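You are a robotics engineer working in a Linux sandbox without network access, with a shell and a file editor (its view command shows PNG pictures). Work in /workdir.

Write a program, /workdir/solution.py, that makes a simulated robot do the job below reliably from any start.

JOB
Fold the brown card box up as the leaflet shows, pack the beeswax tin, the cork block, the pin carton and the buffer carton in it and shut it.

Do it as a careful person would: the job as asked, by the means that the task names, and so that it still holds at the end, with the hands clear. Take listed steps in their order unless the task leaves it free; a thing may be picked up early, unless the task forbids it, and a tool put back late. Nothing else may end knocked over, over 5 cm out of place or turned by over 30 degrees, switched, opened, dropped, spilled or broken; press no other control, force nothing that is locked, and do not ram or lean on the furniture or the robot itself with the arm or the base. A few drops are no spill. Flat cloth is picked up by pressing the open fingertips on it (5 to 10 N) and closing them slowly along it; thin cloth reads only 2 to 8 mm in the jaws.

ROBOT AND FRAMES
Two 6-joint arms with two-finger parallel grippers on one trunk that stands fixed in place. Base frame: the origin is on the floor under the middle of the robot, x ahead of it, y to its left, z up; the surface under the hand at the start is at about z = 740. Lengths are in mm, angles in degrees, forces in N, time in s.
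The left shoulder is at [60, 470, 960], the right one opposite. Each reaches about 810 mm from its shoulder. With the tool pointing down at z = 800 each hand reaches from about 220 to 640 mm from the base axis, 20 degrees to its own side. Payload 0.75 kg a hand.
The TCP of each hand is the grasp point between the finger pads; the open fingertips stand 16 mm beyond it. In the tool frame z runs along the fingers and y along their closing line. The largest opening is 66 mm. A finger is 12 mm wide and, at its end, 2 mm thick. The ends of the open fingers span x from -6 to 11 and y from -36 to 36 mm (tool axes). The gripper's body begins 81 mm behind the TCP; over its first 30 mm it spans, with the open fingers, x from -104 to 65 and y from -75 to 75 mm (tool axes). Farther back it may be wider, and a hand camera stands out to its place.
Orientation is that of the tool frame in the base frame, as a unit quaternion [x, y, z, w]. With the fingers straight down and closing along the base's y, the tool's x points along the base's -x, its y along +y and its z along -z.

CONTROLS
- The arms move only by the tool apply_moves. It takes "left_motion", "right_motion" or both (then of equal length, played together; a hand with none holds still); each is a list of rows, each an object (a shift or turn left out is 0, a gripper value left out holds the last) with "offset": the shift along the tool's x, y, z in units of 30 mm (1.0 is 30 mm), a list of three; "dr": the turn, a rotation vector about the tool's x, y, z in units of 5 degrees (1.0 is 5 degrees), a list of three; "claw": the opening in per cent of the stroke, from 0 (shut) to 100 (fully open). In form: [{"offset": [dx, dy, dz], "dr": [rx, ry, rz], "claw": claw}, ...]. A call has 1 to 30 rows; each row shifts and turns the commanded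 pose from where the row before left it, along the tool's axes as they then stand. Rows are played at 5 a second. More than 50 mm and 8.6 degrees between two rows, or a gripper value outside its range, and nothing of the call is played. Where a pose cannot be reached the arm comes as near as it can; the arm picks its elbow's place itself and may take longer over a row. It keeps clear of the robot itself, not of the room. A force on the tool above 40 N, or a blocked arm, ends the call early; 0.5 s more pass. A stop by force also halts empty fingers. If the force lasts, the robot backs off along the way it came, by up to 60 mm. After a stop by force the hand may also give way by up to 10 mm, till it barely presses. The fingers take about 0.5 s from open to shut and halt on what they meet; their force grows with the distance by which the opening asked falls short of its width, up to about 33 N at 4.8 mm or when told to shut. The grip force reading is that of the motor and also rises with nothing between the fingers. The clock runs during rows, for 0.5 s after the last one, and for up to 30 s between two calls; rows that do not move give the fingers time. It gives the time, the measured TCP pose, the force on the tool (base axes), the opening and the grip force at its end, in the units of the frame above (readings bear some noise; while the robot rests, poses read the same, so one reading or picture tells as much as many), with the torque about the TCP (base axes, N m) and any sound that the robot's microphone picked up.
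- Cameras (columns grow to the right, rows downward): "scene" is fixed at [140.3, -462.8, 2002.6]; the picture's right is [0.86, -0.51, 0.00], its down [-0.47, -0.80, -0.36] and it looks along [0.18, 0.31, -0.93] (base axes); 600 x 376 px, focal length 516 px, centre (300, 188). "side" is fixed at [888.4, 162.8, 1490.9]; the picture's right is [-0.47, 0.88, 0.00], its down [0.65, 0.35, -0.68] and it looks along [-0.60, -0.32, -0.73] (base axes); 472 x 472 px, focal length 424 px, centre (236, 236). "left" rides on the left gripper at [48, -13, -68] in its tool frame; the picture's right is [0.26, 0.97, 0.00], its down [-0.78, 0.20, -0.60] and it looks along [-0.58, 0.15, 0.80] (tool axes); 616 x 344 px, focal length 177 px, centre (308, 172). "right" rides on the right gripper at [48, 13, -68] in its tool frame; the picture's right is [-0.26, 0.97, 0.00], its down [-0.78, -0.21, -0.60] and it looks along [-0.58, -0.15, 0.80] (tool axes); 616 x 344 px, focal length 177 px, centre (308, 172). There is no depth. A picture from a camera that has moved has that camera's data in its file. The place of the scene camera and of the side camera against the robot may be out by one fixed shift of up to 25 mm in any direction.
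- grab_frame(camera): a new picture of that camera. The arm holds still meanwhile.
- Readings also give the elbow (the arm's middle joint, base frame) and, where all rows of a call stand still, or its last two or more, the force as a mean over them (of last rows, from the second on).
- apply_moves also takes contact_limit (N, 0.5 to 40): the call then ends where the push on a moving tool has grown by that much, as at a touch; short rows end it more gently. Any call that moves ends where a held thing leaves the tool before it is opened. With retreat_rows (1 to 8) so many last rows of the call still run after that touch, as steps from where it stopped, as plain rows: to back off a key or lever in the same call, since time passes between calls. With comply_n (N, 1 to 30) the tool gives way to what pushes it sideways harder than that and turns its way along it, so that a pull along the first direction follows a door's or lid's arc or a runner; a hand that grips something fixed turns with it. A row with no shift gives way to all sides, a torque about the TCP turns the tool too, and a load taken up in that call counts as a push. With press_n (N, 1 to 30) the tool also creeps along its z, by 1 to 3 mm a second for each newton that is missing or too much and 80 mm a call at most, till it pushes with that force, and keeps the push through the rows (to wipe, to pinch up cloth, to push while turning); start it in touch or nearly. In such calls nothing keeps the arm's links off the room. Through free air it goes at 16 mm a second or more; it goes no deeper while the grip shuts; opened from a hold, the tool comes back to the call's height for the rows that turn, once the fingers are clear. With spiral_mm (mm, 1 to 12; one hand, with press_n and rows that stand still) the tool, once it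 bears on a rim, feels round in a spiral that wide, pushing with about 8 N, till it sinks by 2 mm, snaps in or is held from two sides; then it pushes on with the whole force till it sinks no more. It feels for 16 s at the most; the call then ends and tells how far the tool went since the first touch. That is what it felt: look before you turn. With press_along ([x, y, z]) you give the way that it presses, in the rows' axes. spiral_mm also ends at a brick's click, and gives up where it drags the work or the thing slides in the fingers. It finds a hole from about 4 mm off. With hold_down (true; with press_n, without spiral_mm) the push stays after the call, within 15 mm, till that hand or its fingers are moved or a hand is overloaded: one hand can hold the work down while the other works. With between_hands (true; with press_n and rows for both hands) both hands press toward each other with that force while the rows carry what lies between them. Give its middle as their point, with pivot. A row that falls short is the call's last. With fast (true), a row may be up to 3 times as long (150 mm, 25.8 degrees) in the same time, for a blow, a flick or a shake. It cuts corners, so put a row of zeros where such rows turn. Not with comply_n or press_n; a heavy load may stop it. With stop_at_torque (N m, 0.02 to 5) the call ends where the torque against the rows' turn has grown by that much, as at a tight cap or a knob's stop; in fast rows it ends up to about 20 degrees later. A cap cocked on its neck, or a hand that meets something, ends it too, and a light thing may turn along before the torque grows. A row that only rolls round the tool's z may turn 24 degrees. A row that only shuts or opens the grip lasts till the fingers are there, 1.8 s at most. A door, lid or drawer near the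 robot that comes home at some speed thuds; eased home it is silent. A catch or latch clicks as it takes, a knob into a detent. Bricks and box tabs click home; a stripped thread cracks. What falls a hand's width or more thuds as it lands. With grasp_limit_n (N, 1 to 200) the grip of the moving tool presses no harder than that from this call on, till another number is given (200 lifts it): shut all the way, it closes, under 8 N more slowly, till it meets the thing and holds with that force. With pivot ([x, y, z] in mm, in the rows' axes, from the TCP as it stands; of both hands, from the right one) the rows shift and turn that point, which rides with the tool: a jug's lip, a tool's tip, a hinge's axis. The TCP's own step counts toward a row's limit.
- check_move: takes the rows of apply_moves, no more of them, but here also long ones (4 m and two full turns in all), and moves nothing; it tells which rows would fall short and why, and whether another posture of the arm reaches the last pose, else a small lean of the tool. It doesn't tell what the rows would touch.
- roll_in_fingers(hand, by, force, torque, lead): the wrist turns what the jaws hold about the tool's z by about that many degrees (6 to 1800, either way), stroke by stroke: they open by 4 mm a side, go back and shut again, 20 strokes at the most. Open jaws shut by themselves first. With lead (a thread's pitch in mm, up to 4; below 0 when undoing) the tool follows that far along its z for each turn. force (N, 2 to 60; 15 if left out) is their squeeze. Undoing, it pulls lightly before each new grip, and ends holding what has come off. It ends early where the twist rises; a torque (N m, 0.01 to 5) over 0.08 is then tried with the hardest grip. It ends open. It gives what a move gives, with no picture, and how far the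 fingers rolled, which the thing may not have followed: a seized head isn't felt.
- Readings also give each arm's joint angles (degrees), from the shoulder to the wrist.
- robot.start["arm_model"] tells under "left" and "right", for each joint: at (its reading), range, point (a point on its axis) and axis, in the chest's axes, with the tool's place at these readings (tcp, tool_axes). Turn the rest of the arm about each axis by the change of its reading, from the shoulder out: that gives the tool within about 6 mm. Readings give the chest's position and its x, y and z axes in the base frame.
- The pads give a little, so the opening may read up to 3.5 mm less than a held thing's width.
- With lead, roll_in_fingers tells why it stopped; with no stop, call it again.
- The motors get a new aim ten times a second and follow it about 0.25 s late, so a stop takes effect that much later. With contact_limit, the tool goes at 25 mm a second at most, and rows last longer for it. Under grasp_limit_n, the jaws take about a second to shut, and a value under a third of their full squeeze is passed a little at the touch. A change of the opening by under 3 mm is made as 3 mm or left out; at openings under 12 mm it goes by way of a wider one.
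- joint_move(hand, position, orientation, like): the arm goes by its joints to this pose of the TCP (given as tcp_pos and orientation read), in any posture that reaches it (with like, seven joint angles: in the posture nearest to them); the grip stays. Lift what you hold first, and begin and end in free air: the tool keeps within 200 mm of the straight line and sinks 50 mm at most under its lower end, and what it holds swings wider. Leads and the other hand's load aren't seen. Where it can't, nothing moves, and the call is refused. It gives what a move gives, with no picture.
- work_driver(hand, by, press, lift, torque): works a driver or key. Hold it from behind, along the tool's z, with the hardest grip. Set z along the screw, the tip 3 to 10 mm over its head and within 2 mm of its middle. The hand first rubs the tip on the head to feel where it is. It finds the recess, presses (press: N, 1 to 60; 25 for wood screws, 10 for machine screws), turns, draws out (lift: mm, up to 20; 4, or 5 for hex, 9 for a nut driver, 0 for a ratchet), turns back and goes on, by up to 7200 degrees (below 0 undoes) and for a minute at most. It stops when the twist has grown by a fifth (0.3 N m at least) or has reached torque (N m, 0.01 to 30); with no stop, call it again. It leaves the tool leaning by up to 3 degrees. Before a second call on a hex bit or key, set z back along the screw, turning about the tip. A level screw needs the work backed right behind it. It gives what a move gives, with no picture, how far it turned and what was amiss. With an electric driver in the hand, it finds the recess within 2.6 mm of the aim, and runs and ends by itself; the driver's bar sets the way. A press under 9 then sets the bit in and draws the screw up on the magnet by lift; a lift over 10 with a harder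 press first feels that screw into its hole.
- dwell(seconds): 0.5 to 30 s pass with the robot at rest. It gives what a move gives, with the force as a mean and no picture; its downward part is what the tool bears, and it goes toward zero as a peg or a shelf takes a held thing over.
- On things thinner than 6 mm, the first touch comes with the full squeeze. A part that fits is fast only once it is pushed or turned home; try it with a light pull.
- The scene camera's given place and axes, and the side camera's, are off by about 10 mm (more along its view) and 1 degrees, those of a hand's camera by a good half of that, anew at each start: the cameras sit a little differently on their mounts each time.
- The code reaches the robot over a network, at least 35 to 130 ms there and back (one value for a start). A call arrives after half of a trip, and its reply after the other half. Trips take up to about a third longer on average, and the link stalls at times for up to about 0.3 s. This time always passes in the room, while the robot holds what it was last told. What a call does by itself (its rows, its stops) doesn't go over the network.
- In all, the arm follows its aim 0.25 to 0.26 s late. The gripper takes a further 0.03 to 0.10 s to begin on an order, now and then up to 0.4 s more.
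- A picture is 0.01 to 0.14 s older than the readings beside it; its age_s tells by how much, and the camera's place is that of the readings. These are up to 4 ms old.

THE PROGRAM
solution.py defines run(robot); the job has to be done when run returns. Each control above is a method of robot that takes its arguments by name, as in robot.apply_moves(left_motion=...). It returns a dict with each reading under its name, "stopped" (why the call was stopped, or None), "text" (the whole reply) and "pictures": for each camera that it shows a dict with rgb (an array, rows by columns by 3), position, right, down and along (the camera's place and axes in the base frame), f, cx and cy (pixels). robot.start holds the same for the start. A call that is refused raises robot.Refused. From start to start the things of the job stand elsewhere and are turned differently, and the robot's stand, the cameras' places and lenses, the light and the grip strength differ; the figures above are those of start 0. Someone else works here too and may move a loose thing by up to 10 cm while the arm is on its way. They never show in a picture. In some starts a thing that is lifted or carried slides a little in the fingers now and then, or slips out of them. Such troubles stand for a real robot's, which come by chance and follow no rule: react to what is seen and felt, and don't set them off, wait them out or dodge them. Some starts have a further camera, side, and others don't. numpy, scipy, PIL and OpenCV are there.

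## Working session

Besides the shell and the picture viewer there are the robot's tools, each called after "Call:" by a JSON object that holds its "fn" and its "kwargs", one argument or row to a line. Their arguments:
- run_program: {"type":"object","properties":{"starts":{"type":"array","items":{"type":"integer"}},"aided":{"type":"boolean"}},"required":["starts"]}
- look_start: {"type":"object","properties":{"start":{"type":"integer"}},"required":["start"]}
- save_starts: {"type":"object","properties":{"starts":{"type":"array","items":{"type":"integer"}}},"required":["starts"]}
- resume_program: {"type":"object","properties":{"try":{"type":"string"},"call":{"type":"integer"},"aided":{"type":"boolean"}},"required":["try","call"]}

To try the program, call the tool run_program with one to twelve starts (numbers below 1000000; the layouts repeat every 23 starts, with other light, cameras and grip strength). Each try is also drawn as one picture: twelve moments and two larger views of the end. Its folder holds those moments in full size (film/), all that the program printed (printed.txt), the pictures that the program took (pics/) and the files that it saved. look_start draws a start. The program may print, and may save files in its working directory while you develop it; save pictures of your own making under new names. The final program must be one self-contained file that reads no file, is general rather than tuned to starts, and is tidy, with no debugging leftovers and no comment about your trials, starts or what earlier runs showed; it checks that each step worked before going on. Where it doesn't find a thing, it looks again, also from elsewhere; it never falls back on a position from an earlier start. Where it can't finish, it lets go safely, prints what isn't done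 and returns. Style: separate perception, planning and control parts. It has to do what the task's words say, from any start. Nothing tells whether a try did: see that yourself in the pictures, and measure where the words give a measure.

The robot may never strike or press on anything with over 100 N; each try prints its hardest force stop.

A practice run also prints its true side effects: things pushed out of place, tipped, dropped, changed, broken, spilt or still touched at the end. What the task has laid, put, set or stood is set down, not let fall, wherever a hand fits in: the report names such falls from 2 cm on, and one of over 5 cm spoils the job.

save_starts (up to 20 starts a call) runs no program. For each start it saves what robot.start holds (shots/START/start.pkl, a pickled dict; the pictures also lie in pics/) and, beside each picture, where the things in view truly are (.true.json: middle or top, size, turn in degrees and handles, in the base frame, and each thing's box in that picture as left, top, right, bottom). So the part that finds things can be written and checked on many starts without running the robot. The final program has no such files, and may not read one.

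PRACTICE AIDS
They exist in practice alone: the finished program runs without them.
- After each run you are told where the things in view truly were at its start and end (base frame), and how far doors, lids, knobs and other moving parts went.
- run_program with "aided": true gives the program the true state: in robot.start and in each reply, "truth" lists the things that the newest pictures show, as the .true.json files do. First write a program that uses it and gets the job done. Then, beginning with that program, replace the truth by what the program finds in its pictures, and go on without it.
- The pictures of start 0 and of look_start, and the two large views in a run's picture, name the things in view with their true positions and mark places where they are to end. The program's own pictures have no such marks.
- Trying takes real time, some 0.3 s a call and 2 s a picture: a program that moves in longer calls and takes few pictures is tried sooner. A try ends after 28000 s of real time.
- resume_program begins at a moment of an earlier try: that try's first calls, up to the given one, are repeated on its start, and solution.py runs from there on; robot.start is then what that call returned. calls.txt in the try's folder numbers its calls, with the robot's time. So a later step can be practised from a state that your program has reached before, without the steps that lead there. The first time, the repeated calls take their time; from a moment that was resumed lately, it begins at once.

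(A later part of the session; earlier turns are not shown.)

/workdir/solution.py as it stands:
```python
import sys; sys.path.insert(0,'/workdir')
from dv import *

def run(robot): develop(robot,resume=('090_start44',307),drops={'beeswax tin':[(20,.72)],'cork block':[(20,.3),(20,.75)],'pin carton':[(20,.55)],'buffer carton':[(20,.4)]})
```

```bash
cd /workdir; ./P 098 400 | cut -c1-200 | awk '/== 17/,/== 18/' | head -120; cat src/p6_pack.py
```

```text
== 17 pack the cork block @ 358 t=1024 real=67 
[2 looks]   fit 6 0.71 13   cork 0.71/13 (-0.6,-1.0,-0.0,-0.1)
#363 close_in:100 L(-41.9,270.7,47.9) e(1.5,1.1,1.5)  |  
  fit 7 0.73 16   cork 0.73/16 (-0.0,-1.5,0.2,-0.4)
#365 pick_up:114 L(-40.5,263.2,14.5) e(1.3,-0.5,-0.0)  |  
#366 take_hold:55 L(-38.9,261.0,14.4) e(2.9,-2.7,-0.1) w35.0  | cork=303,225,758/y-78 
#367 carry:125 L(-41.8,262.4,51.6) e(0.0,-1.3,0.6) w35.0  | cork=300,227,795/y-79/t1 
  PRINT DROP cork block 0.3
#370 carry:125 L(-18.4,198.2,50.3) e(-8.4,197.7,-0.7)  | cork=328,156,756/y-87/t14 the held thing left the tool
#371 carry:127  | cork=328,154,755/y-87/t14 
  PRINT Interrupted: the held thing left the tool
[1 looks]   fit 4 0.58 14   cork 0.58/14 (-2.1,-0.9,-6.2,2.7)
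#383 close_in:100 L(-17.2,203.7,44.9) e(-0.1,0.3,0.1)  |  
  fit 3 0.49 16   cork 0.49/16 (0.2,-7.1,-1.2,-0.1)
#385 pick_up:114 L(-14.8,185.1,11.0) e(0.5,-1.0,-0.9)  |  
#386 take_hold:55 L(-13.4,183.6,11.0) e(1.9,-2.6,-0.9) w35.0  | cork=329,154,755/y-87/t14 
#387 carry:125 L(-15.3,184.0,49.4) e(-0.0,-2.2,-1.6) w35.0  | cork=328,155,794/y-87/t14 
  PRINT DROP cork block 0.75
#390 carry:125 L(-11.3,58.7,58.7) e(-1.3,59.2,7.7)  | cork=301,36,761/y-90/t90 the held thing left the tool
#391 carry:127  |  
  PRINT Interrupted: the held thing left the tool
[1 looks]   fit 5 0.62 14   cork 0.62/14 (-9.8,-69.8,0.2,7.6)
#403 close_in:100 L(-53.2,8.2,81.3) e(0.1,0.7,-2.2)  |  
  fit 4 0.51 14   cork 0.51/14 (-9.5,-68.1,-0.6,7.9)
#405 pick_up:114 L(-53.3,9.6,25.8) e(-0.2,0.3,-0.2) w27.9  |  
#406 take_hold:55 L(-54.0,9.9,23.9) e(-0.9,0.7,-2.1) w8.8  | box=349,-40,0 beeswax=349,25,752/y-177 cork=306,37,761/y-91/t90 
  PRINT Interrupted: the fingers have not got their hold
[1 looks]   fit 3 0.55 12   cork 0.55/12 (-25.4,-125.0,1.3,7.5)
#416 close_in:100 L(-67.2,-28.2,79.5) e(0.9,0.9,-0.5)  |  
[1 looks]   fit 3 0.52 10   cork 0.52/10 (-25.1,-107.3,0.5,7.5)
#420 close_in:100 L(-67.5,-9.8,80.9) e(-0.0,1.6,0.9)  |  
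[1 looks]   fit 3 0.54 10   cork 0.54/10 (29.6,-159.6,-88.9,-10.4)
#424 close_in:100 L(-29.7,-63.7,64.0) e(0.6,1.1,-0.2)  |  
  fit 2 0.50 10   cork 0.50/10 (26.1,-156.8,-88.6,-11.9)
#426 pick_up:114 L(-14.2,-79.0,12.9) e(0.6,-0.1,2.3) w45.6  | box=349,-41,1 beeswax=349,23,752/y-177 cork=306,35,761/y-90/t90 
#427 take_hold:55 L(-13.4,-80.8,10.3) e(1.5,-1.9,-0.3)  | box=349,-42,1 beeswax=349,23,752/y-176 
  PRINT Interrupted: the fingers have not got their hold
  PRINT Interrupted: the left hand cannot reach [ 287. -120.  910.]
  PRINT Interrupted: the left hand cannot reach [ 287. -120.  910.]
== FAILED could not pack the cork block
== 18 pack the pin carton @ 448 t=1195 real=200 
from p5_fold import *

# ----------------------------------------------------------------------------
# Planning: packing. An item's place is its x, y, heading and the height of its top.
# ----------------------------------------------------------------------------

SLOTS = {"beeswax tin": (3, 62), "cork block": (-10, 1.5), "pin carton": (35, -6), "buffer carton": (-10, -61)}
HOLD = vec(47, 90)          # half the floor that the flap and the wings leave free
HOLD_MIDDLE = vec(6, 0)
GRIP_DEPTH = 12.0           # of the fingertips, under an item's top
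GRIP_FORCE = 20
ARC = [(180, 42), (145, 62), (68, 62), (55, 42)]    # an item's height over the floor as it is carried in, by Y
TILTS = 20, 10, 0           # of the fingers along an item: more spares reach, less keeps the wrist bent
LEANS = 0, 6, -6, 12, -12, 18, -18      # across it


def grip(place, tilt, lean=0):
    """The open hand round an item."""
    return goal_at(place, (tilt / 10, 0, place[3] - TABLE - GRIP_DEPTH + abs(lean) / 4), tool(tilt, lean, EY), STROKE)


def off_stand(goal):
    """How far the gripper's body stays from the robot's stand."""
    corners = goal.tip + BODY @ goal.rot.T
    return np.maximum(*(corners - STAND_EDGE)[:, [0, 2]].T).min()


class Packer(Worker):

    def __init__(self, rig, eyes):
        super().__init__(rig, eyes)
        self.stowed = {}        # outlines, in the frame of the box, of the items that lie well in it
        self.tried = []         # the item, swing and tilt of each grip so far
        self.fallen = set()     # items that have not been set down where they lie

    def item(self, name):
        """An item, the way up that it was last seen."""
        return self.eyes.belief.items[name]

    def in_box(self, name):
        """An item's place in the frame of the box."""
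        place, box = self.eyes.belief[name], self.eyes.place
        return vec(*(turn(EZ, -box[2])[:2, :2] @ (place[:2] - box[:2])), place[2] - box[2], place[3] - TABLE)

    def note_if_stowed(self, name):
        """Note an item that has been seen lying in the box, out of the lid's way."""
        x, y, heading, top = self.in_box(name)
        outline = self.item(name).outline @ turn(EZ, heading)[:2, :2].T + (x, y)
        if top < CARD + self.item(name).height + 6 and (np.abs(outline - HOLD_MIDDLE) < HOLD + (3, 2.5)).all():
            self.stowed[name] = outline

    def slot(self, name):
        """The free spot on the floor that is nearest to an item's usual one."""
        half = self.item(name).outline.max(0)[::-1]

        def cost(spot):
            gaps = [np.maximum(other.min(0) - spot - half, spot - half - other.max(0)).max()
                    for other in self.stowed.values()]
            return sum(max(6.5 - gap, 0) ** 2 for gap in gaps) + 2 * np.linalg.norm(spot - SLOTS[name])
        spots = itertools.product(*(np.arange(m - s, m + s + 0.1, 0.5) for m, s in zip(HOLD_MIDDLE, HOLD - half)))
        return min(map(np.array, spots), key=cost)

    def by_box(self, name):
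        return (np.abs(self.in_box(name)[:2]) < (110, 165)).all()

    def over_floor(self, name, spot, height):
        """The place of an item that is some height over a spot on the box's floor."""
        x, y, top = self.goal((*spot, CARD + self.item(name).height + height), np.eye(3)).tip
        return vec(x, y, self.eyes.place[2] - 90 * SIGN[self.item(name).hand], top)

    def best_grip(self, name):
        """The easiest grip to take an item and set it down, other than those that failed; its swing and its tilt."""
        item, place, laid = self.item(name), self.eyes.belief[name], self.over_floor(name, SLOTS[name], 0)
        arm = self.rig[item.hand]
        offset = place[:2] - arm.chain.points[0][:2]
        outward = laid[2] if self.by_box(name) else np.degrees(np.arctan2(*offset[::-1]))
        heading = outward + (0 if item.round else wrap(place[2] - outward, 180))

        def cost(goal):
            return max(arm.strain(goal), 1.5) + max(18 - arm.wrist_bend(goal), 0) / 6 + max(10 - off_stand(goal), 0) / 6

        laying = {tilt: cost(grip(laid, tilt)) - tilt / 100 for tilt in TILTS}
        grips = []
        for swing, tilt, lean in itertools.product((0, 30, -30, 60, -60) if item.round else (0, 180), TILTS, LEANS):
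            goal = grip(vec(*place[:2], heading + swing, place[3]), tilt, lean)
            drawback = abs(lean) / 20 + abs(swing) / 600 + self.tried.count((name, swing, tilt)) / 3
            grips.append((cost(goal) + laying[tilt] + drawback, goal, swing, tilt))
        return min(grips, key=lambda entry: entry[0])[1:]

    def close_in(self, name):
        """Bring the hand over an item till it has shown twice in one place. Gives the grip and its tilt."""
        eyes, aim = self.eyes, None
        for _ in range(7):
            from_afar = name not in eyes.seen
            eyes.locate(name)
            goal, swing, tilt = self.best_grip(name)
            steady = aim and np.linalg.norm(goal.tip - aim.tip) < 8 and goal.turn_from(aim) < 14
            if from_afar or not steady:
                near = goal.moved(-(58 if self.by_box(name) else 32) * goal.rot[:, 2])
                self.rig.travel({self.item(name).hand: [near.moved(50 * EZ), near]}, straight=True, within=3)
            if steady:
                eyes.seen.discard(name)
                self.tried.append((name, swing, tilt))
                return goal, tilt
            aim = goal
            eyes.spot(name)
        raise Failed(f"the {name} does not stay where it is seen")

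    def pick_up(self, name, goal):
        item, rig = self.item(name), self.rig
        hand, gap = item.hand, item.width + 10 if self.by_box(name) else STROKE
        self.eyes.handled.add(name)
        try:
            rig.move({hand: [goal.moved(-back * goal.rot[:, 2]).opened(gap) for back in (24, 0)]},
                     step=5, contact_limit=13)
        except Failed:
            if rig[hand].tip[2] > goal.tip[2] + 6:
                raise
            goal = rig[hand].goal.moved(3 * EZ)     # the fingertips have met what the item lies on
        self.take_hold({hand: goal.opened(0)}, item.width, grasp_limit_n=GRIP_FORCE)

    def carry(self, name, path, **options):
        arm = self.rig[self.item(name).hand]
        try:
            self.rig.move({arm.hand: path}, carrying=True, **options)
        except Failed:
            self.rig.wait(1.5)      # empty fingers shut meanwhile
            raise
        finally:
            self.eyes.last_places[name] = arm.tip[:2]
            if arm.gap < self.item(name).width - 6:
                arm.trail = []
                self.fallen.add(name)
        if not arm.trail:
            raise Failed(f"the {name} has slipped out")

    def put_in(self, name, tilt):
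        """Carry the held item low over the wall, see how it sits in the fingers and set it down."""
        item, rig, eyes = self.item(name), self.rig, self.eyes
        hand, s, slot = item.hand, SIGN[item.hand], self.slot(name)
        carry, place = partial(self.carry, name), partial(self.over_floor, name)

        def above(spot, height):
            return grip(place(spot, height), tilt).opened(0)

        start, out = rig[hand].goal, s * self.in_box(name)[1]
        carry(start.moved((above(slot, table(out, ARC[::-1])).tip - start.tip) * EZ), step=12)
        arc = [above((slot[0], s * y), height) for y, height in ARC if s * slot[1] < y < out]
        carry(rig[hand].glide(*arc, above(slot, 42), straight=True), step=20)
        rig[hand].learn_sag(again=False)
        carry(above(slot, 32), step=12)
        held, spot, lower = place(slot, 32) + np.insert(rig[hand].tip - rig[hand].goal.tip, 2, 0), slot, 0
        if eyes.confirm(name, held, held=True):
            slid = eyes.belief[name] - held
            spot, lower = slot - slid[:2] @ turn(EZ, eyes.place[2])[:2, :2], -slid[3]
        rig[hand].learn_sag(again=False)
        carry([above(spot, 24 + lower), above(spot, 4 + lower), above(spot, lower).pushing(-2 * EZ)], step=5)
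        if rig[hand].tip[2] > rig[hand].goal.tip[2] + 8:
            raise Failed(f"the {name} does not go down to the floor")
        self.let_go([hand], item.width + 6, 30 * EZ)
        rig.move({hand: [above(spot, 65).opened(item.width + 6), above(spot, 70).opened(STROKE)]}, rest=2)
        if eyes.confirm(name, place(slot, 0)):
            self.note_if_stowed(name)

    def pack(self, name):
        self.eyes.expect()
        goal, tilt = self.close_in(name)
        if name not in self.fallen:
            self.note_if_stowed(name)
        self.fallen.discard(name)
        if name not in self.stowed:
            self.pick_up(name, goal)
            self.put_in(name, tilt)
        self.lift(self.item(name).hand, height=100)
```

```bash
cd /workdir; cat src/p8_job.py src/p7_shut.py
```

```text
from p7_shut import *

# ----------------------------------------------------------------------------
# The job
# ----------------------------------------------------------------------------


@dataclass
class Step:
    name: str
    action: callable
    done: callable = None       # tells from the belief whether it has worked
    x: float = None             # how far from the robot the box has to be for it
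    leeway: float = 1.0         # in that place
    tries: int = 3


class Job:
    def __init__(self, robot):
        self.rig = Rig(robot)
        self.eyes = Lookout(self.rig)
        self.folder, self.packer, self.shutter = (kind(self.rig, self.eyes) for kind in (Folder, Packer, Shutter))
        self.room, self.site = None, USUAL_SITE

    def get_ready(self):
        self.eyes.first_look()
        self.room = Room(obstacles(self.eyes.scene.view(self.eyes.belief)))
        self.site = self.room.site()

    def bring_to(self, x, leeway):
        """Move the box to its site, at some distance from the robot."""
        site = vec(x, *self.site[1:])
        for slack, newtons in ((1.0, 5), (1.1, 5), (1.3, 7), (1.6, 9), (2.0, 0)):
            if (np.abs(self.eyes.place - site) < leeway * slack * vec(8, 12, 4.5)).all():
                return
            if newtons:
                way = self.room.way(self.eyes.place, site)
                sides_up = min(self.eyes.angle(hand + " side") for hand in HANDS) > 70
                self.perform(partial(self.folder.drag, way) if sides_up else partial(self.folder.slide, way, newtons))
        raise Failed("the box does not slide to its site")

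    def perform(self, action):
        """Do something to the box, get clear of it if that goes wrong, and see what has come of it."""
        try:
            action()
        except Failed as trouble:
            print("Interrupted:", trouble)
            self.folder.get_clear()
            self.eyes.survey(troubled=True)
        else:
            self.eyes.survey()

    def steps(self):
        """The steps in the leaflet's order."""
        eyes, folder, packer, angle = self.eyes, self.folder, self.packer, self.eyes.angle

        def folded(crease, least):
            return lambda: angle(crease) > least

        def bend():
            return angle("wall top") + angle("inner wall")

        yield Step("find the blank", self.get_ready)
        yield Step("calibrate", eyes.calibrate, x=self.site[0])
        for hand in HANDS:
            yield Step(f"fold the {hand} side up", partial(folder.fold_up, hand, hand + " side", 0, 150),
                       folded(hand + " side", 81), self.site[0])
        for hand in HANDS:
            yield Step(f"fold the {hand} front ear in", partial(folder.fold_ear, hand, "front", 146),
                       folded(hand + " front ear", 68), 341)
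        yield Step("fold the front wall up", folder.raise_front_wall, folded("front wall", 35), 338)
        yield Step("bend the wall top", folder.bend_wall_top, lambda: bend() > 35, 354)
        yield Step("roll the inner wall in", folder.roll_inner_wall,
                   lambda: eyes.belief.latched and self.rig.clicks, 354)
        for hand in HANDS:
            yield Step(f"fold the {hand} back ear in", partial(folder.fold_ear, hand, "back", 148),
                       folded(hand + " back ear", 70), 329)
        yield Step("fold the back wall up", folder.raise_back_wall, folded("back wall", 35), 332)
        for hand in HANDS:
            yield Step(f"fold the {hand} wing in", partial(folder.fold_up, hand, hand + " wing", 174, 155),
                       folded(hand + " wing", 90), 255)
        yield Step("set the box on its base", folder.set_on_base, lambda: eyes.belief.root == "base", 282)
        yield Step("fold the flap", folder.fold_flap, folded("flap", 45), 282)
        for name in ITEMS:
            yield Step(f"pack the {name}", partial(packer.pack, name), lambda: name in packer.stowed,
                       344, 2 if packer.stowed else 1, tries=6)
        yield Step("shut the lid", self.shutter.shut, lambda: self.shutter.slope() > 174, 344, 2.5)

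    def attempt(self, step):
        for tries in itertools.count():
            if step.done() if step.done else tries:
                return
            if tries == step.tries:
                raise Failed(f"could not {step.name}")
            if step.x:
                self.bring_to(step.x, step.leeway)
            self.perform(step.action) if step.done else step.action()


def run(robot):
    job = Job(robot)
    steps = job.steps()
    for step in steps:
        try:
            job.attempt(step)
        except (Failed, robot.Refused, np.linalg.LinAlgError) as trouble:
            job.folder.get_clear()
            print(f"Stopped: {trouble}.")
            print("Not done:", "; ".join(left.name for left in (step, *steps)))
            return
        print("Done:", step.name)
    print("The box is folded, packed and shut.")
from p6_pack import *

# ----------------------------------------------------------------------------
# Planning: shutting. The lid's slope runs from 0, open and flat, to 180, shut.
# ----------------------------------------------------------------------------

LID_HINGE = BACK_HINGE + WALL * EZ
AJAR = 153      # the slope at which the flap's edge can pass over the front wall
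TUCKS = [(AJAR, -42), (151, -38), (155, -39), (149, -35)]       # slopes, and x that the flap is pushed to


class Shutter(Worker):

    def slope(self):
        return self.angle("back wall") + self.angle("lid")

    def on_corner(self, slope, out=0):
        """Shut fingers that lean on the crease between the lid and its flap."""
        s, wall = SIGN[LEADING], min(slope - self.angle("lid"), 90)
        corner = BACK_HINGE + s * 48 * EY + WALL * ray(wall) + (LID + 1) * ray(slope)
        rot = turn(EX, -s * 10) @ tool(table(slope, [(50, 30), (65, 36), (80, 48), (100, 54)]), 0, EY)
        out += table(slope, [(40, 16), (70, 0)])        # while the flap's edge leads
        newtons = min(table(slope - self.slope(), [(0, 0), (12, 1), (36, 4)]), table(slope, [(120, 4), (150, 2.5)]))
        force = newtons * ray(table(slope, [(55, -150), (78, -116), (115, -98), (160, -95)]))
        return self.goal(corner + rot @ vec(-11.3, 0, 20) + out * EX, rot, 0, force)

    def on_lid(self, slope, down=0, back=0):
        """Shut fingers on the middle of the lid, well out of the other hand's way."""
        s = SIGN[HELPING]
        return self.goal(LID_HINGE + s * 12 * EY + 58 * ray(slope) + 2.5 * ray(slope - 90),
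                         turn(EX, -s * 42) @ tool(-20, 0, EY), 0, (-back, 0, -down))

    def before_flap(self, x, z=55, newtons=0):
        """Shut fingers just over the front wall, as a guide for the flap."""
        s = SIGN[LEADING]
        rot = turn(EX, -s * 16) @ tool(14, 0, EY)
        return self.goal(vec(x, s * 6, z) + 5.5 * rot[:, 0], rot, 0, (newtons, 0, 0.4 * newtons))

    def swing_lid(self):
        """Hold the box by a side and draw the lid over it, till the flap hangs before the front wall."""
        rig, s, start = self.rig, SIGN[HELPING], min(self.slope(), 110)
        side = self.goal((5, s * SIDE_Y, 27), tool(37, 0, EY))
        self.approach({HELPING: side.opened(26).moved(self.along(-24, 0, 80)),
                       LEADING: self.on_corner(start, 12).moved(self.along(-10, 0, 65))})
        self.pinch({HELPING: side}, 26, self.along(-13, 0, 42))
        rig[HELPING].trail = []
        rig.place({LEADING: self.on_corner(start, 12)}, within=6)
        rig.move({LEADING: [self.on_corner(slope) for slope in sweep(start, 116, 5)]}, step=12)
        self.let_go([HELPING], 24, self.along(-28, 0, 36))
        rig.move({HELPING: rig[HELPING].goal.moved(self.along(-22, s * 120, 14))})
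        rig.move({LEADING: [self.on_corner(slope) for slope in sweep(116, AJAR - 4, 6)]}, step=8)

    def take_over(self):
        """Hold the lid ajar by its middle, so that the hand at its edge comes free."""
        rig, s = self.rig, SIGN[HELPING]
        rig.travel({HELPING: self.on_lid(AJAR).moved(self.along(0, s * 130, 50))})
        self.eyes.glance({"back wall": 90, "lid": AJAR - 90}, drift=(7, 4, 3))
        for height in (32, 18, 9, 3):
            rig.place({HELPING: self.on_lid(AJAR).moved(height * EZ)}, within=10)
        rig.move({HELPING: self.on_lid(AJAR, 1.5)})
        hook = rig[LEADING].goal.pushing(0)
        rig.move({LEADING: [hook.moved(20 * EZ), hook.moved(self.along(-50, 0, 32))]}, step=6)
        rig.place({LEADING: self.before_flap(-88, 100)}, within=10)

    def flap_edge(self):
        """The x and z of the flap's free edge."""
        rot, shift = panel_frames({name: self.angle(name) for name in CREASES})["flap"]
        return (rot @ (PANELS["flap"].hinge + FLAP * EX) + shift)[[0, 2]]

    def tuck_flap(self, slope, depth):
        """Bend the flap in over the front wall and lower the lid a little. Tells whether the flap is inside."""
        rig = self.rig
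        rig.place({LEADING: [self.before_flap(-88, 70), self.before_flap(-82)]})
        for course in (((-68, 1, slope, 2), (-56, 3, slope, 3), (depth, 5, slope, 3.5)),
                       ((depth, 5, 161, 4), (depth - 4, 4, 165, 4.5), (-56, 2, 168, 4.5))):
            rig.move({LEADING: [self.before_flap(x, newtons=push) for x, push, _, _ in course],
                      HELPING: [self.on_lid(t, down, 0.6 * push) for _, push, t, down in course]}, step=3, rest=2)
        rig.move({LEADING: self.before_flap(-82, 62), HELPING: self.on_lid(168, 3)}, step=6)
        outcomes = (87, 88, 90), (88, 80, 95), (86, 76, 85), (89, 79, 60)   # deep in, in, on and outside the wall
        self.eyes.glance(*(dict(zip(("back wall", "lid", "flap"), angles)) for angles in outcomes), drift=(8, 4, 3))
        x, z = self.flap_edge()
        return x > -60 and z < 44

    def press_home(self):
        """Press harder and harder till the lid is level."""
        arm = self.rig[HELPING]
        for newtons in (2, 3.5, 5, 6.5, 8, 10, 12, 15):
            self.rig.move({HELPING: self.on_lid(180, newtons)}, step=3, rest=1)
            if arm.tip[2] < arm.goal.tip[2] + 1:
                break
        self.rig.wait(SETTING_TIME)

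    def shut(self):
        rig = self.rig
        self.eyes.expect({"back wall": 88, "lid": 93, "flap": 87}, {"back wall": 90, "lid": 75, "flap": 62},
                         {"back wall": 54, "lid": 47, "flap": 58}, drift=(8, 6, 4))
        self.swing_lid()
        self.take_over()
        for (slope, depth), (then, _) in itertools.pairwise(TUCKS + TUCKS[:1]):
            if self.tuck_flap(slope, depth):
                self.press_home()
                break
            rig.move({LEADING: self.before_flap(-90, 62),
                      HELPING: [self.on_lid(then - 5), self.on_lid(then, 1.5)]}, step=4)
        rig.move({LEADING: self.before_flap(-88, 62).moved(self.along(0, SIGN[LEADING] * 130, 20))})
        away = [self.on_lid(180).moved(self.along(0, SIGN[HELPING] * y, z)) for y, z in ((0, 35), (125, 75))]
        rig.move({HELPING: away})
```

```bash
cd /workdir; ./B; cp solution.py sol_099.py; python3 -m pyflakes solution.py 2>&1 | head; grep -n "truth\|open(\|import" solution.py | head -20
```

```text
2158 /workdir/solution.py
python3.13: No module named pyflakes
10:import copy
11:import itertools
12:import re
13:from contextlib import suppress
14:from dataclasses import dataclass, field, replace
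15:from functools import partial
17:import cv2
18:import numpy as np
19:from scipy.ndimage import gaussian_filter1d, maximum_filter1d
20:from scipy.spatial import cKDTree
21:from scipy.spatial.transform import Rotation
```

Call:
{"fn": "run_program", "kwargs": {
  "starts": [56,57,58,59,60,61,62,63,64,65]
}}

```text
start 56: the program ran to its end; ended at 1316 s after 472 calls; force stops 0; side effects: none; picture: runs/099_start56/film.png
truly, at the start (base frame, mm): brown card box middle [280.0, -70.0, 741.0], turned -64.0 degrees; beeswax tin middle [388.0, 239.0, 758.0], turned 116.0 degrees; brown card box inside top [281.0, -70.0, 743.0], turned -64.0 degrees; cork block middle [462.0, 276.0, 758.0], turned 124.0 degrees; pin carton middle [439.0, -334.0, 758.0], turned -77.0 degrees; buffer carton middle [360.0, -359.0, 758.0], turned -66.0 degrees; brown card box left lid wing middle [376.0, 107.0, 741.0], turned to 0.0 degrees (shut 90.0, open 0.0); brown card box left back ear middle [298.0, 81.0, 741.0], turned to 0.0 degrees (shut 90.0, open 0.0); brown card box lid middle [425.0, 0.0, 741.0], turned to -0.0 degrees (shut 90.0, open 0.0); brown card box back wall middle [355.0, -34.0, 741.0], turned to -0.0 degrees (shut 90.0, open 0.0); brown card box left side middle [224.0, 45.0, 741.0], turned to 0.0 degrees (shut 90.0, open 0.0); brown card box lid flap middle [491.0, 32.0, 741.0], turned to 0.0 degrees (shut 90.0, open 0.0); brown card box right side middle [336.0, -186.0, 741.0], turned to 0.0 degrees (shut 90.0, open 0.0); finish goods board middle [431.0, 260.0, 744.0], turned 116.0 degrees; brown card box right back ear middle [410.0, -149.0, 741.0], turned to 0.0 degrees (shut 90.0, open 0.0); brown card box right front ear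 middle [259.0, -223.0, 741.0], turned to -0.0 degrees (shut 90.0, open 0.0)
truly, at the end (base frame, mm): brown card box middle [352.0, -40.0, 741.0], turned -88.0 degrees; beeswax tin middle [353.0, 25.0, 752.0], turned 33.0 degrees; brown card box inside top [354.0, -40.0, 743.0], turned -88.0 degrees; cork block middle [336.0, -34.0, 752.0], turned 89.0 degrees; pin carton middle [387.0, -46.0, 752.0], turned -88.0 degrees; buffer carton middle [343.0, -103.0, 752.0], turned 91.0 degrees; brown card box right lid wing middle [362.0, -140.0, 766.0], turned to 94.7 degrees (shut 90.0, open 0.0); brown card box right side middle [357.0, -147.0, 763.0], turned to 89.7 degrees (shut 90.0, open 0.0); brown card box left lid wing middle [354.0, 61.0, 766.0], turned to 95.8 degrees (shut 90.0, open 0.0); brown card box left side middle [348.0, 67.0, 763.0], turned to 89.6 degrees (shut 90.0, open 0.0); brown card box right back ear middle [414.0, -120.0, 763.0], turned to 89.3 degrees (shut 90.0, open 0.0); brown card box left back ear middle [408.0, 45.0, 763.0], turned to 89.3 degrees (shut 90.0, open 0.0); brown card box right front ear middle [297.0, -122.0, 763.0], turned to 89.5 degrees (shut 90.0, open 0.0); brown card box left front ear middle [291.0, 37.0, 763.0], turned to 89.5 degrees (shut 90.0, open 0.0); brown card box lid middle [360.0, -40.0, 782.0], turned to 95.3 degrees (shut 90.0, open 0.0); brown card box wall top middle [294.0, -42.0, 785.0], turned to 80.7 degrees (shut 90.0, open 0.0)
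truly, parts that move: brown card box left lid wing turns from 90 (shut) to 0 (open) degrees: 0 at the start, 0 to 160.7 on the way, 95.8 at the end; brown card box left back ear turns from 90 (shut) to 0 (open) degrees: 0 at the start, -27.9 to 147.9 on the way, 89.3 at the end; brown card box lid turns from 90 (shut) to 0 (open) degrees: -0 at the start, -0.9 to 95.3 on the way, 95.3 at the end; brown card box back wall turns from 90 (shut) to 0 (open) degrees: -0 at the start, -10 to 92 on the way, 87.3 at the end; brown card box left side turns from 90 (shut) to 0 (open) degrees: 0 at the start, 0 to 146.5 on the way, 89.6 at the end; brown card box lid flap turns from 90 (shut) to 0 (open) degrees: 0 at the start, 0 to 111.3 on the way, 84.3 at the end; brown card box right side turns from 90 (shut) to 0 (open) degrees: 0 at the start, 0 to 149.8 on the way, 89.7 at the end; brown card box right back ear turns from 90 (shut) to 0 (open) degrees: 0 at the start, -42.2 to 148.5 on the way, 89.3 at the end
Done: find the blank
Done: calibrate
Done: fold the left side up
Done: fold the right side up
Done: fold the left front ear in
Done: fold the right front ear in
Done: fold the front wall up
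Done: bend the wall top
Done: roll the inner wall in
Done: fold the left back ear in
Done: fold the right back ear in
Done: fold the back wall up
Done: fold the left wing in
Done: fold the right wing in
Done: set the box on its base
Done: fold the flap
Done: pack the beeswax tin
Done: pack the cork block
Done: pack the pin carton
Done: pack the buffer carton
Done: shut the lid
The box is folded, packed and shut.

start 57: the program ran to its end; ended at 1210 s after 453 calls; force stops 0; side effects: none; picture: runs/099_start57/film.png
truly, at the start (base frame, mm): brown card box middle [370.0, 13.0, 741.0], turned -67.0 degrees; beeswax tin middle [566.0, 365.0, 758.0], turned -45.0 degrees; brown card box inside top [372.0, 13.0, 743.0], turned -67.0 degrees; cork block middle [507.0, 307.0, 758.0], turned -37.0 degrees; pin carton middle [487.0, -202.0, 758.0], turned 35.0 degrees; buffer carton middle [540.0, -266.0, 758.0], turned 46.0 degrees; brown card box left back ear middle [396.0, 163.0, 741.0], turned to 0.0 degrees (shut 90.0, open 0.0); brown card box left lid wing middle [475.0, 185.0, 741.0], turned to 0.0 degrees (shut 90.0, open 0.0); brown card box left side middle [320.0, 131.0, 741.0], turned to 0.0 degrees (shut 90.0, open 0.0); brown card box right front ear middle [342.0, -139.0, 741.0], turned to -0.0 degrees (shut 90.0, open 0.0); brown card box right side middle [420.0, -105.0, 741.0], turned to 0.0 degrees (shut 90.0, open 0.0); brown card box back wall middle [447.0, 45.0, 741.0], turned to -0.0 degrees (shut 90.0, open 0.0); brown card box lid middle [518.0, 76.0, 741.0], turned to -0.0 degrees (shut 90.0, open 0.0); brown card box wall top middle [271.0, -30.0, 741.0], turned to -0.0 degrees (shut 90.0, open 0.0); brown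 card box front wall middle [294.0, -20.0, 741.0], turned to -0.0 degrees (shut 90.0, open 0.0); brown card box inner wall middle [248.0, -39.0, 741.0], turned to -0.0 degrees (shut 90.0, open 0.0)
truly, at the end (base frame, mm): brown card box middle [349.0, 8.0, 741.0], turned -88.0 degrees; beeswax tin middle [349.0, 73.0, 752.0], turned -120.0 degrees; brown card box inside top [351.0, 8.0, 743.0], turned -88.0 degrees; cork block middle [334.0, 12.0, 752.0], turned -88.0 degrees; pin carton middle [386.0, 3.0, 752.0], turned 92.0 degrees; buffer carton middle [339.0, -55.0, 752.0], turned 91.0 degrees; brown card box right lid wing middle [358.0, -91.0, 767.0], turned to 98.1 degrees (shut 90.0, open 0.0); brown card box right side middle [353.0, -98.0, 763.0], turned to 89.3 degrees (shut 90.0, open 0.0); brown card box left lid wing middle [349.0, 109.0, 767.0], turned to 95.3 degrees (shut 90.0, open 0.0); brown card box left side middle [344.0, 115.0, 763.0], turned to 89.3 degrees (shut 90.0, open 0.0); brown card box right back ear middle [411.0, -72.0, 763.0], turned to 89.3 degrees (shut 90.0, open 0.0); brown card box left back ear middle [404.0, 93.0, 763.0], turned to 89.3 degrees (shut 90.0, open 0.0); brown card box right front ear middle [294.0, -74.0, 763.0], turned to 89.5 degrees (shut 90.0, open 0.0); brown card box left front ear middle [287.0, 85.0, 763.0], turned to 89.5 degrees (shut 90.0, open 0.0); brown card box lid middle [356.0, 9.0, 783.0], turned to 94.1 degrees (shut 90.0, open 0.0); brown card box wall top middle [290.0, 6.0, 785.0], turned to 83.8 degrees (shut 90.0, open 0.0)
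truly, parts that move: brown card box left back ear turns from 90 (shut) to 0 (open) degrees: 0 at the start, -28.1 to 148.1 on the way, 89.3 at the end; brown card box left lid wing turns from 90 (shut) to 0 (open) degrees: 0 at the start, 0 to 159.7 on the way, 95.3 at the end; brown card box left side turns from 90 (shut) to 0 (open) degrees: 0 at the start, 0 to 146.6 on the way, 89.3 at the end; brown card box right front ear turns from 90 (shut) to 0 (open) degrees: -0 at the start, -33.6 to 145.9 on the way, 89.5 at the end; brown card box right side turns from 90 (shut) to 0 (open) degrees: 0 at the start, 0 to 147.7 on the way, 89.3 at the end; brown card box back wall turns from 90 (shut) to 0 (open) degrees: -0 at the start, -0.2 to 91.8 on the way, 87.2 at the end; brown card box lid turns from 90 (shut) to 0 (open) degrees: -0 at the start, -0.8 to 94.1 on the way, 94.1 at the end; brown card box wall top turns from 90 (shut) to 0 (open) degrees: -0 at the start, -0 to 98.6 on the way, 83.8 at the end
Done: find the blank
Done: calibrate
Done: fold the left side up
Done: fold the right side up
Done: fold the left front ear in
Done: fold the right front ear in
Done: fold the front wall up
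Done: bend the wall top
Done: roll the inner wall in
Done: fold the left back ear in
Done: fold the right back ear in
Done: fold the back wall up
Done: fold the left wing in
Done: fold the right wing in
Done: set the box on its base
Done: fold the flap
Done: pack the beeswax tin
Done: pack the cork block
Done: pack the pin carton
Done: pack the buffer carton
Done: shut the lid
The box is folded, packed and shut.

start 58: the program ran to its end; ended at 1302 s after 497 calls; force stops 0; side effects: none; picture: runs/099_start58/film.png
truly, at the start (base frame, mm): brown card box middle [367.0, -39.0, 741.0], turned -112.0 degrees; beeswax tin middle [404.0, 274.0, 758.0], turned 63.0 degrees; brown card box inside top [368.0, -40.0, 743.0], turned -112.0 degrees; cork block middle [478.0, 236.0, 758.0], turned 71.0 degrees; pin carton middle [390.0, -289.0, 758.0], turned -49.0 degrees; buffer carton middle [332.0, -349.0, 758.0], turned -38.0 degrees; brown card box right back ear middle [396.0, -188.0, 741.0], turned to 0.0 degrees (shut 90.0, open 0.0); brown card box right side middle [319.0, -158.0, 741.0], turned to 0.0 degrees (shut 90.0, open 0.0); brown card box right lid wing middle [475.0, -209.0, 741.0], turned to 0.0 degrees (shut 90.0, open 0.0); brown card box back wall middle [444.0, -70.0, 741.0], turned to -0.0 degrees (shut 90.0, open 0.0); spare goods board middle [357.0, -324.0, 744.0], turned -44.0 degrees; brown card box right front ear middle [240.0, -127.0, 741.0], turned to -0.0 degrees (shut 90.0, open 0.0); brown card box lid middle [516.0, -98.0, 741.0], turned to -0.0 degrees (shut 90.0, open 0.0); brown card box front wall middle [289.0, -8.0, 741.0], turned to -0.0 degrees (shut 90.0, open 0.0); brown card box wall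 top middle [266.0, 1.0, 741.0], turned to -0.0 degrees (shut 90.0, open 0.0); brown card box lid flap middle [585.0, -126.0, 741.0], turned to 0.0 degrees (shut 90.0, open 0.0)
truly, at the end (base frame, mm): brown card box middle [346.0, -43.0, 741.0], turned -89.0 degrees; beeswax tin middle [347.0, 20.0, 752.0], turned -26.0 degrees; brown card box inside top [348.0, -43.0, 743.0], turned -89.0 degrees; cork block middle [330.0, -36.0, 752.0], turned 88.0 degrees; pin carton middle [383.0, -51.0, 752.0], turned 90.0 degrees; buffer carton middle [333.0, -108.0, 752.0], turned 90.0 degrees; brown card box right lid wing middle [352.0, -142.0, 766.0], turned to 98.7 degrees (shut 90.0, open 0.0); brown card box right side middle [347.0, -149.0, 763.0], turned to 89.6 degrees (shut 90.0, open 0.0); brown card box left lid wing middle [350.0, 57.0, 766.0], turned to 100.4 degrees (shut 90.0, open 0.0); brown card box left side middle [345.0, 64.0, 763.0], turned to 89.6 degrees (shut 90.0, open 0.0); brown card box right back ear middle [406.0, -124.0, 763.0], turned to 89.3 degrees (shut 90.0, open 0.0); brown card box left back ear middle [404.0, 40.0, 763.0], turned to 89.3 degrees (shut 90.0, open 0.0); brown card box right front ear middle [289.0, -123.0, 763.0], turned to 89.5 degrees (shut 90.0, open 0.0); brown card box left front ear middle [287.0, 36.0, 763.0], turned to 89.5 degrees (shut 90.0, open 0.0); brown card box lid middle [353.0, -43.0, 782.0], turned to 95.2 degrees (shut 90.0, open 0.0); brown card box wall top middle [288.0, -43.0, 785.0], turned to 83.5 degrees (shut 90.0, open 0.0)
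truly, parts that move: brown card box right back ear turns from 90 (shut) to 0 (open) degrees: 0 at the start, -44.5 to 143.9 on the way, 89.3 at the end; brown card box right side turns from 90 (shut) to 0 (open) degrees: 0 at the start, 0 to 150.4 on the way, 89.6 at the end; brown card box right lid wing turns from 90 (shut) to 0 (open) degrees: 0 at the start, 0 to 165.6 on the way, 98.7 at the end; brown card box back wall turns from 90 (shut) to 0 (open) degrees: -0 at the start, -0.2 to 91.9 on the way, 87.3 at the end; brown card box right front ear turns from 90 (shut) to 0 (open) degrees: -0 at the start, -44.6 to 145.9 on the way, 89.5 at the end; brown card box lid turns from 90 (shut) to 0 (open) degrees: -0 at the start, -0.7 to 95.2 on the way, 95.2 at the end; brown card box front wall turns from 90 (shut) to 0 (open) degrees: -0 at the start, -0 to 90.7 on the way, 89.3 at the end; brown card box wall top turns from 90 (shut) to 0 (open) degrees: -0 at the start, -0 to 98.1 on the way, 83.5 at the end
Done: find the blank
Done: calibrate
Done: fold the left side up
Done: fold the right side up
Done: fold the left front ear in
Done: fold the right front ear in
Done: fold the front wall up
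Done: bend the wall top
Done: roll the inner wall in
Done: fold the left back ear in
Done: fold the right back ear in
Done: fold the back wall up
Done: fold the left wing in
Done: fold the right wing in
Done: set the box on its base
Done: fold the flap
Done: pack the beeswax tin
Done: pack the cork block
Done: pack the pin carton
Done: pack the buffer carton
Done: shut the lid
The box is folded, packed and shut.

start 59: the program ran to its end; ended at 1176 s after 436 calls; force stops 0; side effects: none; picture: runs/099_start59/film.png
truly, at the start (base frame, mm): brown card box middle [312.0, -140.0, 742.0], turned -60.0 degrees; beeswax tin middle [459.0, 142.0, 758.0], turned -103.0 degrees; brown card box inside top [314.0, -140.0, 743.0], turned -60.0 degrees; cork block middle [378.0, 161.0, 758.0], turned -95.0 degrees; pin carton middle [289.0, -377.0, 758.0], turned 73.0 degrees; buffer carton middle [371.0, -395.0, 758.0], turned 84.0 degrees; brown card box left back ear middle [321.0, 12.0, 742.0], turned to 0.0 degrees (shut 90.0, open 0.0); brown card box left side middle [249.0, -29.0, 742.0], turned to -0.0 degrees (shut 90.0, open 0.0); brown card box left lid wing middle [397.0, 43.0, 741.0], turned to 0.0 degrees (shut 90.0, open 0.0); brown card box left front ear middle [175.0, -72.0, 742.0], turned to -0.0 degrees (shut 90.0, open 0.0); brown card box back wall middle [385.0, -99.0, 742.0], turned to -0.0 degrees (shut 90.0, open 0.0); brown card box lid middle [453.0, -60.0, 742.0], turned to -0.0 degrees (shut 90.0, open 0.0); brown card box front wall middle [240.0, -182.0, 742.0], turned to -0.0 degrees (shut 90.0, open 0.0); spare goods board middle [336.0, -388.0, 745.0], turned 78.0 degrees; finish goods board middle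 [412.0, 153.0, 744.0], turned -103.0 degrees; brown card box wall top middle [219.0, -194.0, 742.0], turned to 0.0 degrees (shut 90.0, open 0.0)
truly, at the end (base frame, mm): brown card box middle [339.0, -85.0, 741.0], turned -89.0 degrees; beeswax tin middle [342.0, -20.0, 752.0], turned -152.0 degrees; brown card box inside top [341.0, -85.0, 743.0], turned -89.0 degrees; cork block middle [326.0, -77.0, 752.0], turned -92.0 degrees; pin carton middle [376.0, -90.0, 752.0], turned 91.0 degrees; buffer carton middle [328.0, -146.0, 752.0], turned 91.0 degrees; brown card box right lid wing middle [346.0, -184.0, 766.0], turned to 99.9 degrees (shut 90.0, open 0.0); brown card box right side middle [341.0, -191.0, 763.0], turned to 89.7 degrees (shut 90.0, open 0.0); brown card box left lid wing middle [343.0, 15.0, 766.0], turned to 97.8 degrees (shut 90.0, open 0.0); brown card box left side middle [338.0, 22.0, 763.0], turned to 89.7 degrees (shut 90.0, open 0.0); brown card box right back ear middle [399.0, -166.0, 763.0], turned to 89.3 degrees (shut 90.0, open 0.0); brown card box left back ear middle [397.0, -2.0, 763.0], turned to 89.3 degrees (shut 90.0, open 0.0); brown card box right front ear middle [282.0, -165.0, 763.0], turned to 89.5 degrees (shut 90.0, open 0.0); brown card box left front ear middle [280.0, -6.0, 763.0], turned to 89.5 degrees (shut 90.0, open 0.0); brown card box lid middle [346.0, -85.0, 782.0], turned to 95.5 degrees (shut 90.0, open 0.0); brown card box wall top middle [281.0, -86.0, 785.0], turned to 84.8 degrees (shut 90.0, open 0.0)
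truly, parts that move: brown card box left back ear turns from 90 (shut) to 0 (open) degrees: 0 at the start, -44.1 to 144.7 on the way, 89.3 at the end; brown card box left side turns from 90 (shut) to 0 (open) degrees: -0 at the start, -0 to 150.3 on the way, 89.7 at the end; brown card box left lid wing turns from 90 (shut) to 0 (open) degrees: 0 at the start, 0 to 163.6 on the way, 97.8 at the end; brown card box left front ear turns from 90 (shut) to 0 (open) degrees: -0 at the start, -44.1 to 145.9 on the way, 89.5 at the end; brown card box back wall turns from 90 (shut) to 0 (open) degrees: -0 at the start, -0.2 to 91.8 on the way, 87.3 at the end; brown card box lid turns from 90 (shut) to 0 (open) degrees: -0 at the start, -0.9 to 95.5 on the way, 95.5 at the end; brown card box front wall turns from 90 (shut) to 0 (open) degrees: -0 at the start, -0 to 90.7 on the way, 89.3 at the end; brown card box wall top turns from 90 (shut) to 0 (open) degrees: 0 at the start, 0 to 98.2 on the way, 84.8 at the end
Done: find the blank
Done: calibrate
Done: fold the left side up
Done: fold the right side up
Done: fold the left front ear in
Done: fold the right front ear in
Done: fold the front wall up
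Done: bend the wall top
Done: roll the inner wall in
Done: fold the left back ear in
Done: fold the right back ear in
Done: fold the back wall up
Done: fold the left wing in
Done: fold the right wing in
Done: set the box on its base
Done: fold the flap
Done: pack the beeswax tin
Done: pack the cork block
Done: pack the pin carton
Done: pack the buffer carton
Done: shut the lid
The box is folded, packed and shut.

start 60: the program ran to its end; ended at 1177 s after 420 calls; force stops 0; side effects: none; picture: runs/099_start60/film.png
truly, at the start (base frame, mm): brown card box middle [322.0, -123.0, 741.0], turned -82.0 degrees; beeswax tin middle [354.0, 260.0, 758.0], turned 2.0 degrees; brown card box inside top [324.0, -123.0, 743.0], turned -82.0 degrees; cork block middle [356.0, 177.0, 758.0], turned 10.0 degrees; pin carton middle [450.0, -346.0, 758.0], turned -77.0 degrees; buffer carton middle [371.0, -372.0, 758.0], turned -66.0 degrees; brown card box left back ear middle [387.0, 15.0, 741.0], turned to 0.0 degrees (shut 90.0, open 0.0); brown card box left side middle [305.0, 4.0, 741.0], turned to 0.0 degrees (shut 90.0, open 0.0); brown card box left lid wing middle [469.0, 16.0, 741.0], turned to 0.0 degrees (shut 90.0, open 0.0); brown card box left front ear middle [220.0, -8.0, 741.0], turned to -0.0 degrees (shut 90.0, open 0.0); brown card box back wall middle [405.0, -112.0, 741.0], turned to -0.0 degrees (shut 90.0, open 0.0); spare goods board middle [404.0, -361.0, 744.0], turned -72.0 degrees; brown card box right side middle [340.0, -250.0, 741.0], turned to 0.0 degrees (shut 90.0, open 0.0); brown card box right back ear middle [422.0, -239.0, 741.0], turned to 0.0 degrees (shut 90.0, open 0.0); brown card box lid middle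 [482.0, -101.0, 741.0], turned to -0.0 degrees (shut 90.0, open 0.0); brown card box front wall middle [240.0, -135.0, 741.0], turned to -0.0 degrees (shut 90.0, open 0.0)
truly, at the end (base frame, mm): brown card box middle [347.0, -94.0, 741.0], turned -89.0 degrees; beeswax tin middle [345.0, -26.0, 752.0], turned -52.0 degrees; brown card box inside top [348.0, -94.0, 743.0], turned -89.0 degrees; cork block middle [333.0, -85.0, 752.0], turned -90.0 degrees; pin carton middle [382.0, -98.0, 752.0], turned -89.0 degrees; buffer carton middle [335.0, -156.0, 752.0], turned 91.0 degrees; brown card box right lid wing middle [353.0, -193.0, 766.0], turned to 99.2 degrees (shut 90.0, open 0.0); brown card box right side middle [348.0, -201.0, 763.0], turned to 89.6 degrees (shut 90.0, open 0.0); brown card box left lid wing middle [350.0, 6.0, 766.0], turned to 96.1 degrees (shut 90.0, open 0.0); brown card box left side middle [345.0, 13.0, 763.0], turned to 89.6 degrees (shut 90.0, open 0.0); brown card box right back ear middle [406.0, -175.0, 763.0], turned to 89.3 degrees (shut 90.0, open 0.0); brown card box left back ear middle [404.0, -11.0, 763.0], turned to 89.3 degrees (shut 90.0, open 0.0); brown card box right front ear middle [289.0, -174.0, 763.0], turned to 89.5 degrees (shut 90.0, open 0.0); brown card box left front ear middle [287.0, -15.0, 763.0], turned to 89.5 degrees (shut 90.0, open 0.0); brown card box lid middle [354.0, -94.0, 782.0], turned to 95.1 degrees (shut 90.0, open 0.0); brown card box wall top middle [288.0, -95.0, 785.0], turned to 83.6 degrees (shut 90.0, open 0.0)
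truly, parts that move: brown card box left back ear turns from 90 (shut) to 0 (open) degrees: 0 at the start, -29 to 146.7 on the way, 89.3 at the end; brown card box left side turns from 90 (shut) to 0 (open) degrees: 0 at the start, 0 to 146.8 on the way, 89.6 at the end; brown card box left lid wing turns from 90 (shut) to 0 (open) degrees: 0 at the start, 0 to 161.1 on the way, 96.1 at the end; brown card box left front ear turns from 90 (shut) to 0 (open) degrees: -0 at the start, -29 to 146.9 on the way, 89.5 at the end; brown card box back wall turns from 90 (shut) to 0 (open) degrees: -0 at the start, -0.2 to 92 on the way, 87.3 at the end; brown card box right side turns from 90 (shut) to 0 (open) degrees: 0 at the start, 0 to 150.1 on the way, 89.6 at the end; brown card box right back ear turns from 90 (shut) to 0 (open) degrees: 0 at the start, -43.6 to 147 on the way, 89.3 at the end; brown card box lid turns from 90 (shut) to 0 (open) degrees: -0 at the start, -0.7 to 95.1 on the way, 95.1 at the end
Done: find the blank
Done: calibrate
Done: fold the left side up
Done: fold the right side up
Done: fold the left front ear in
Done: fold the right front ear in
Done: fold the front wall up
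Done: bend the wall top
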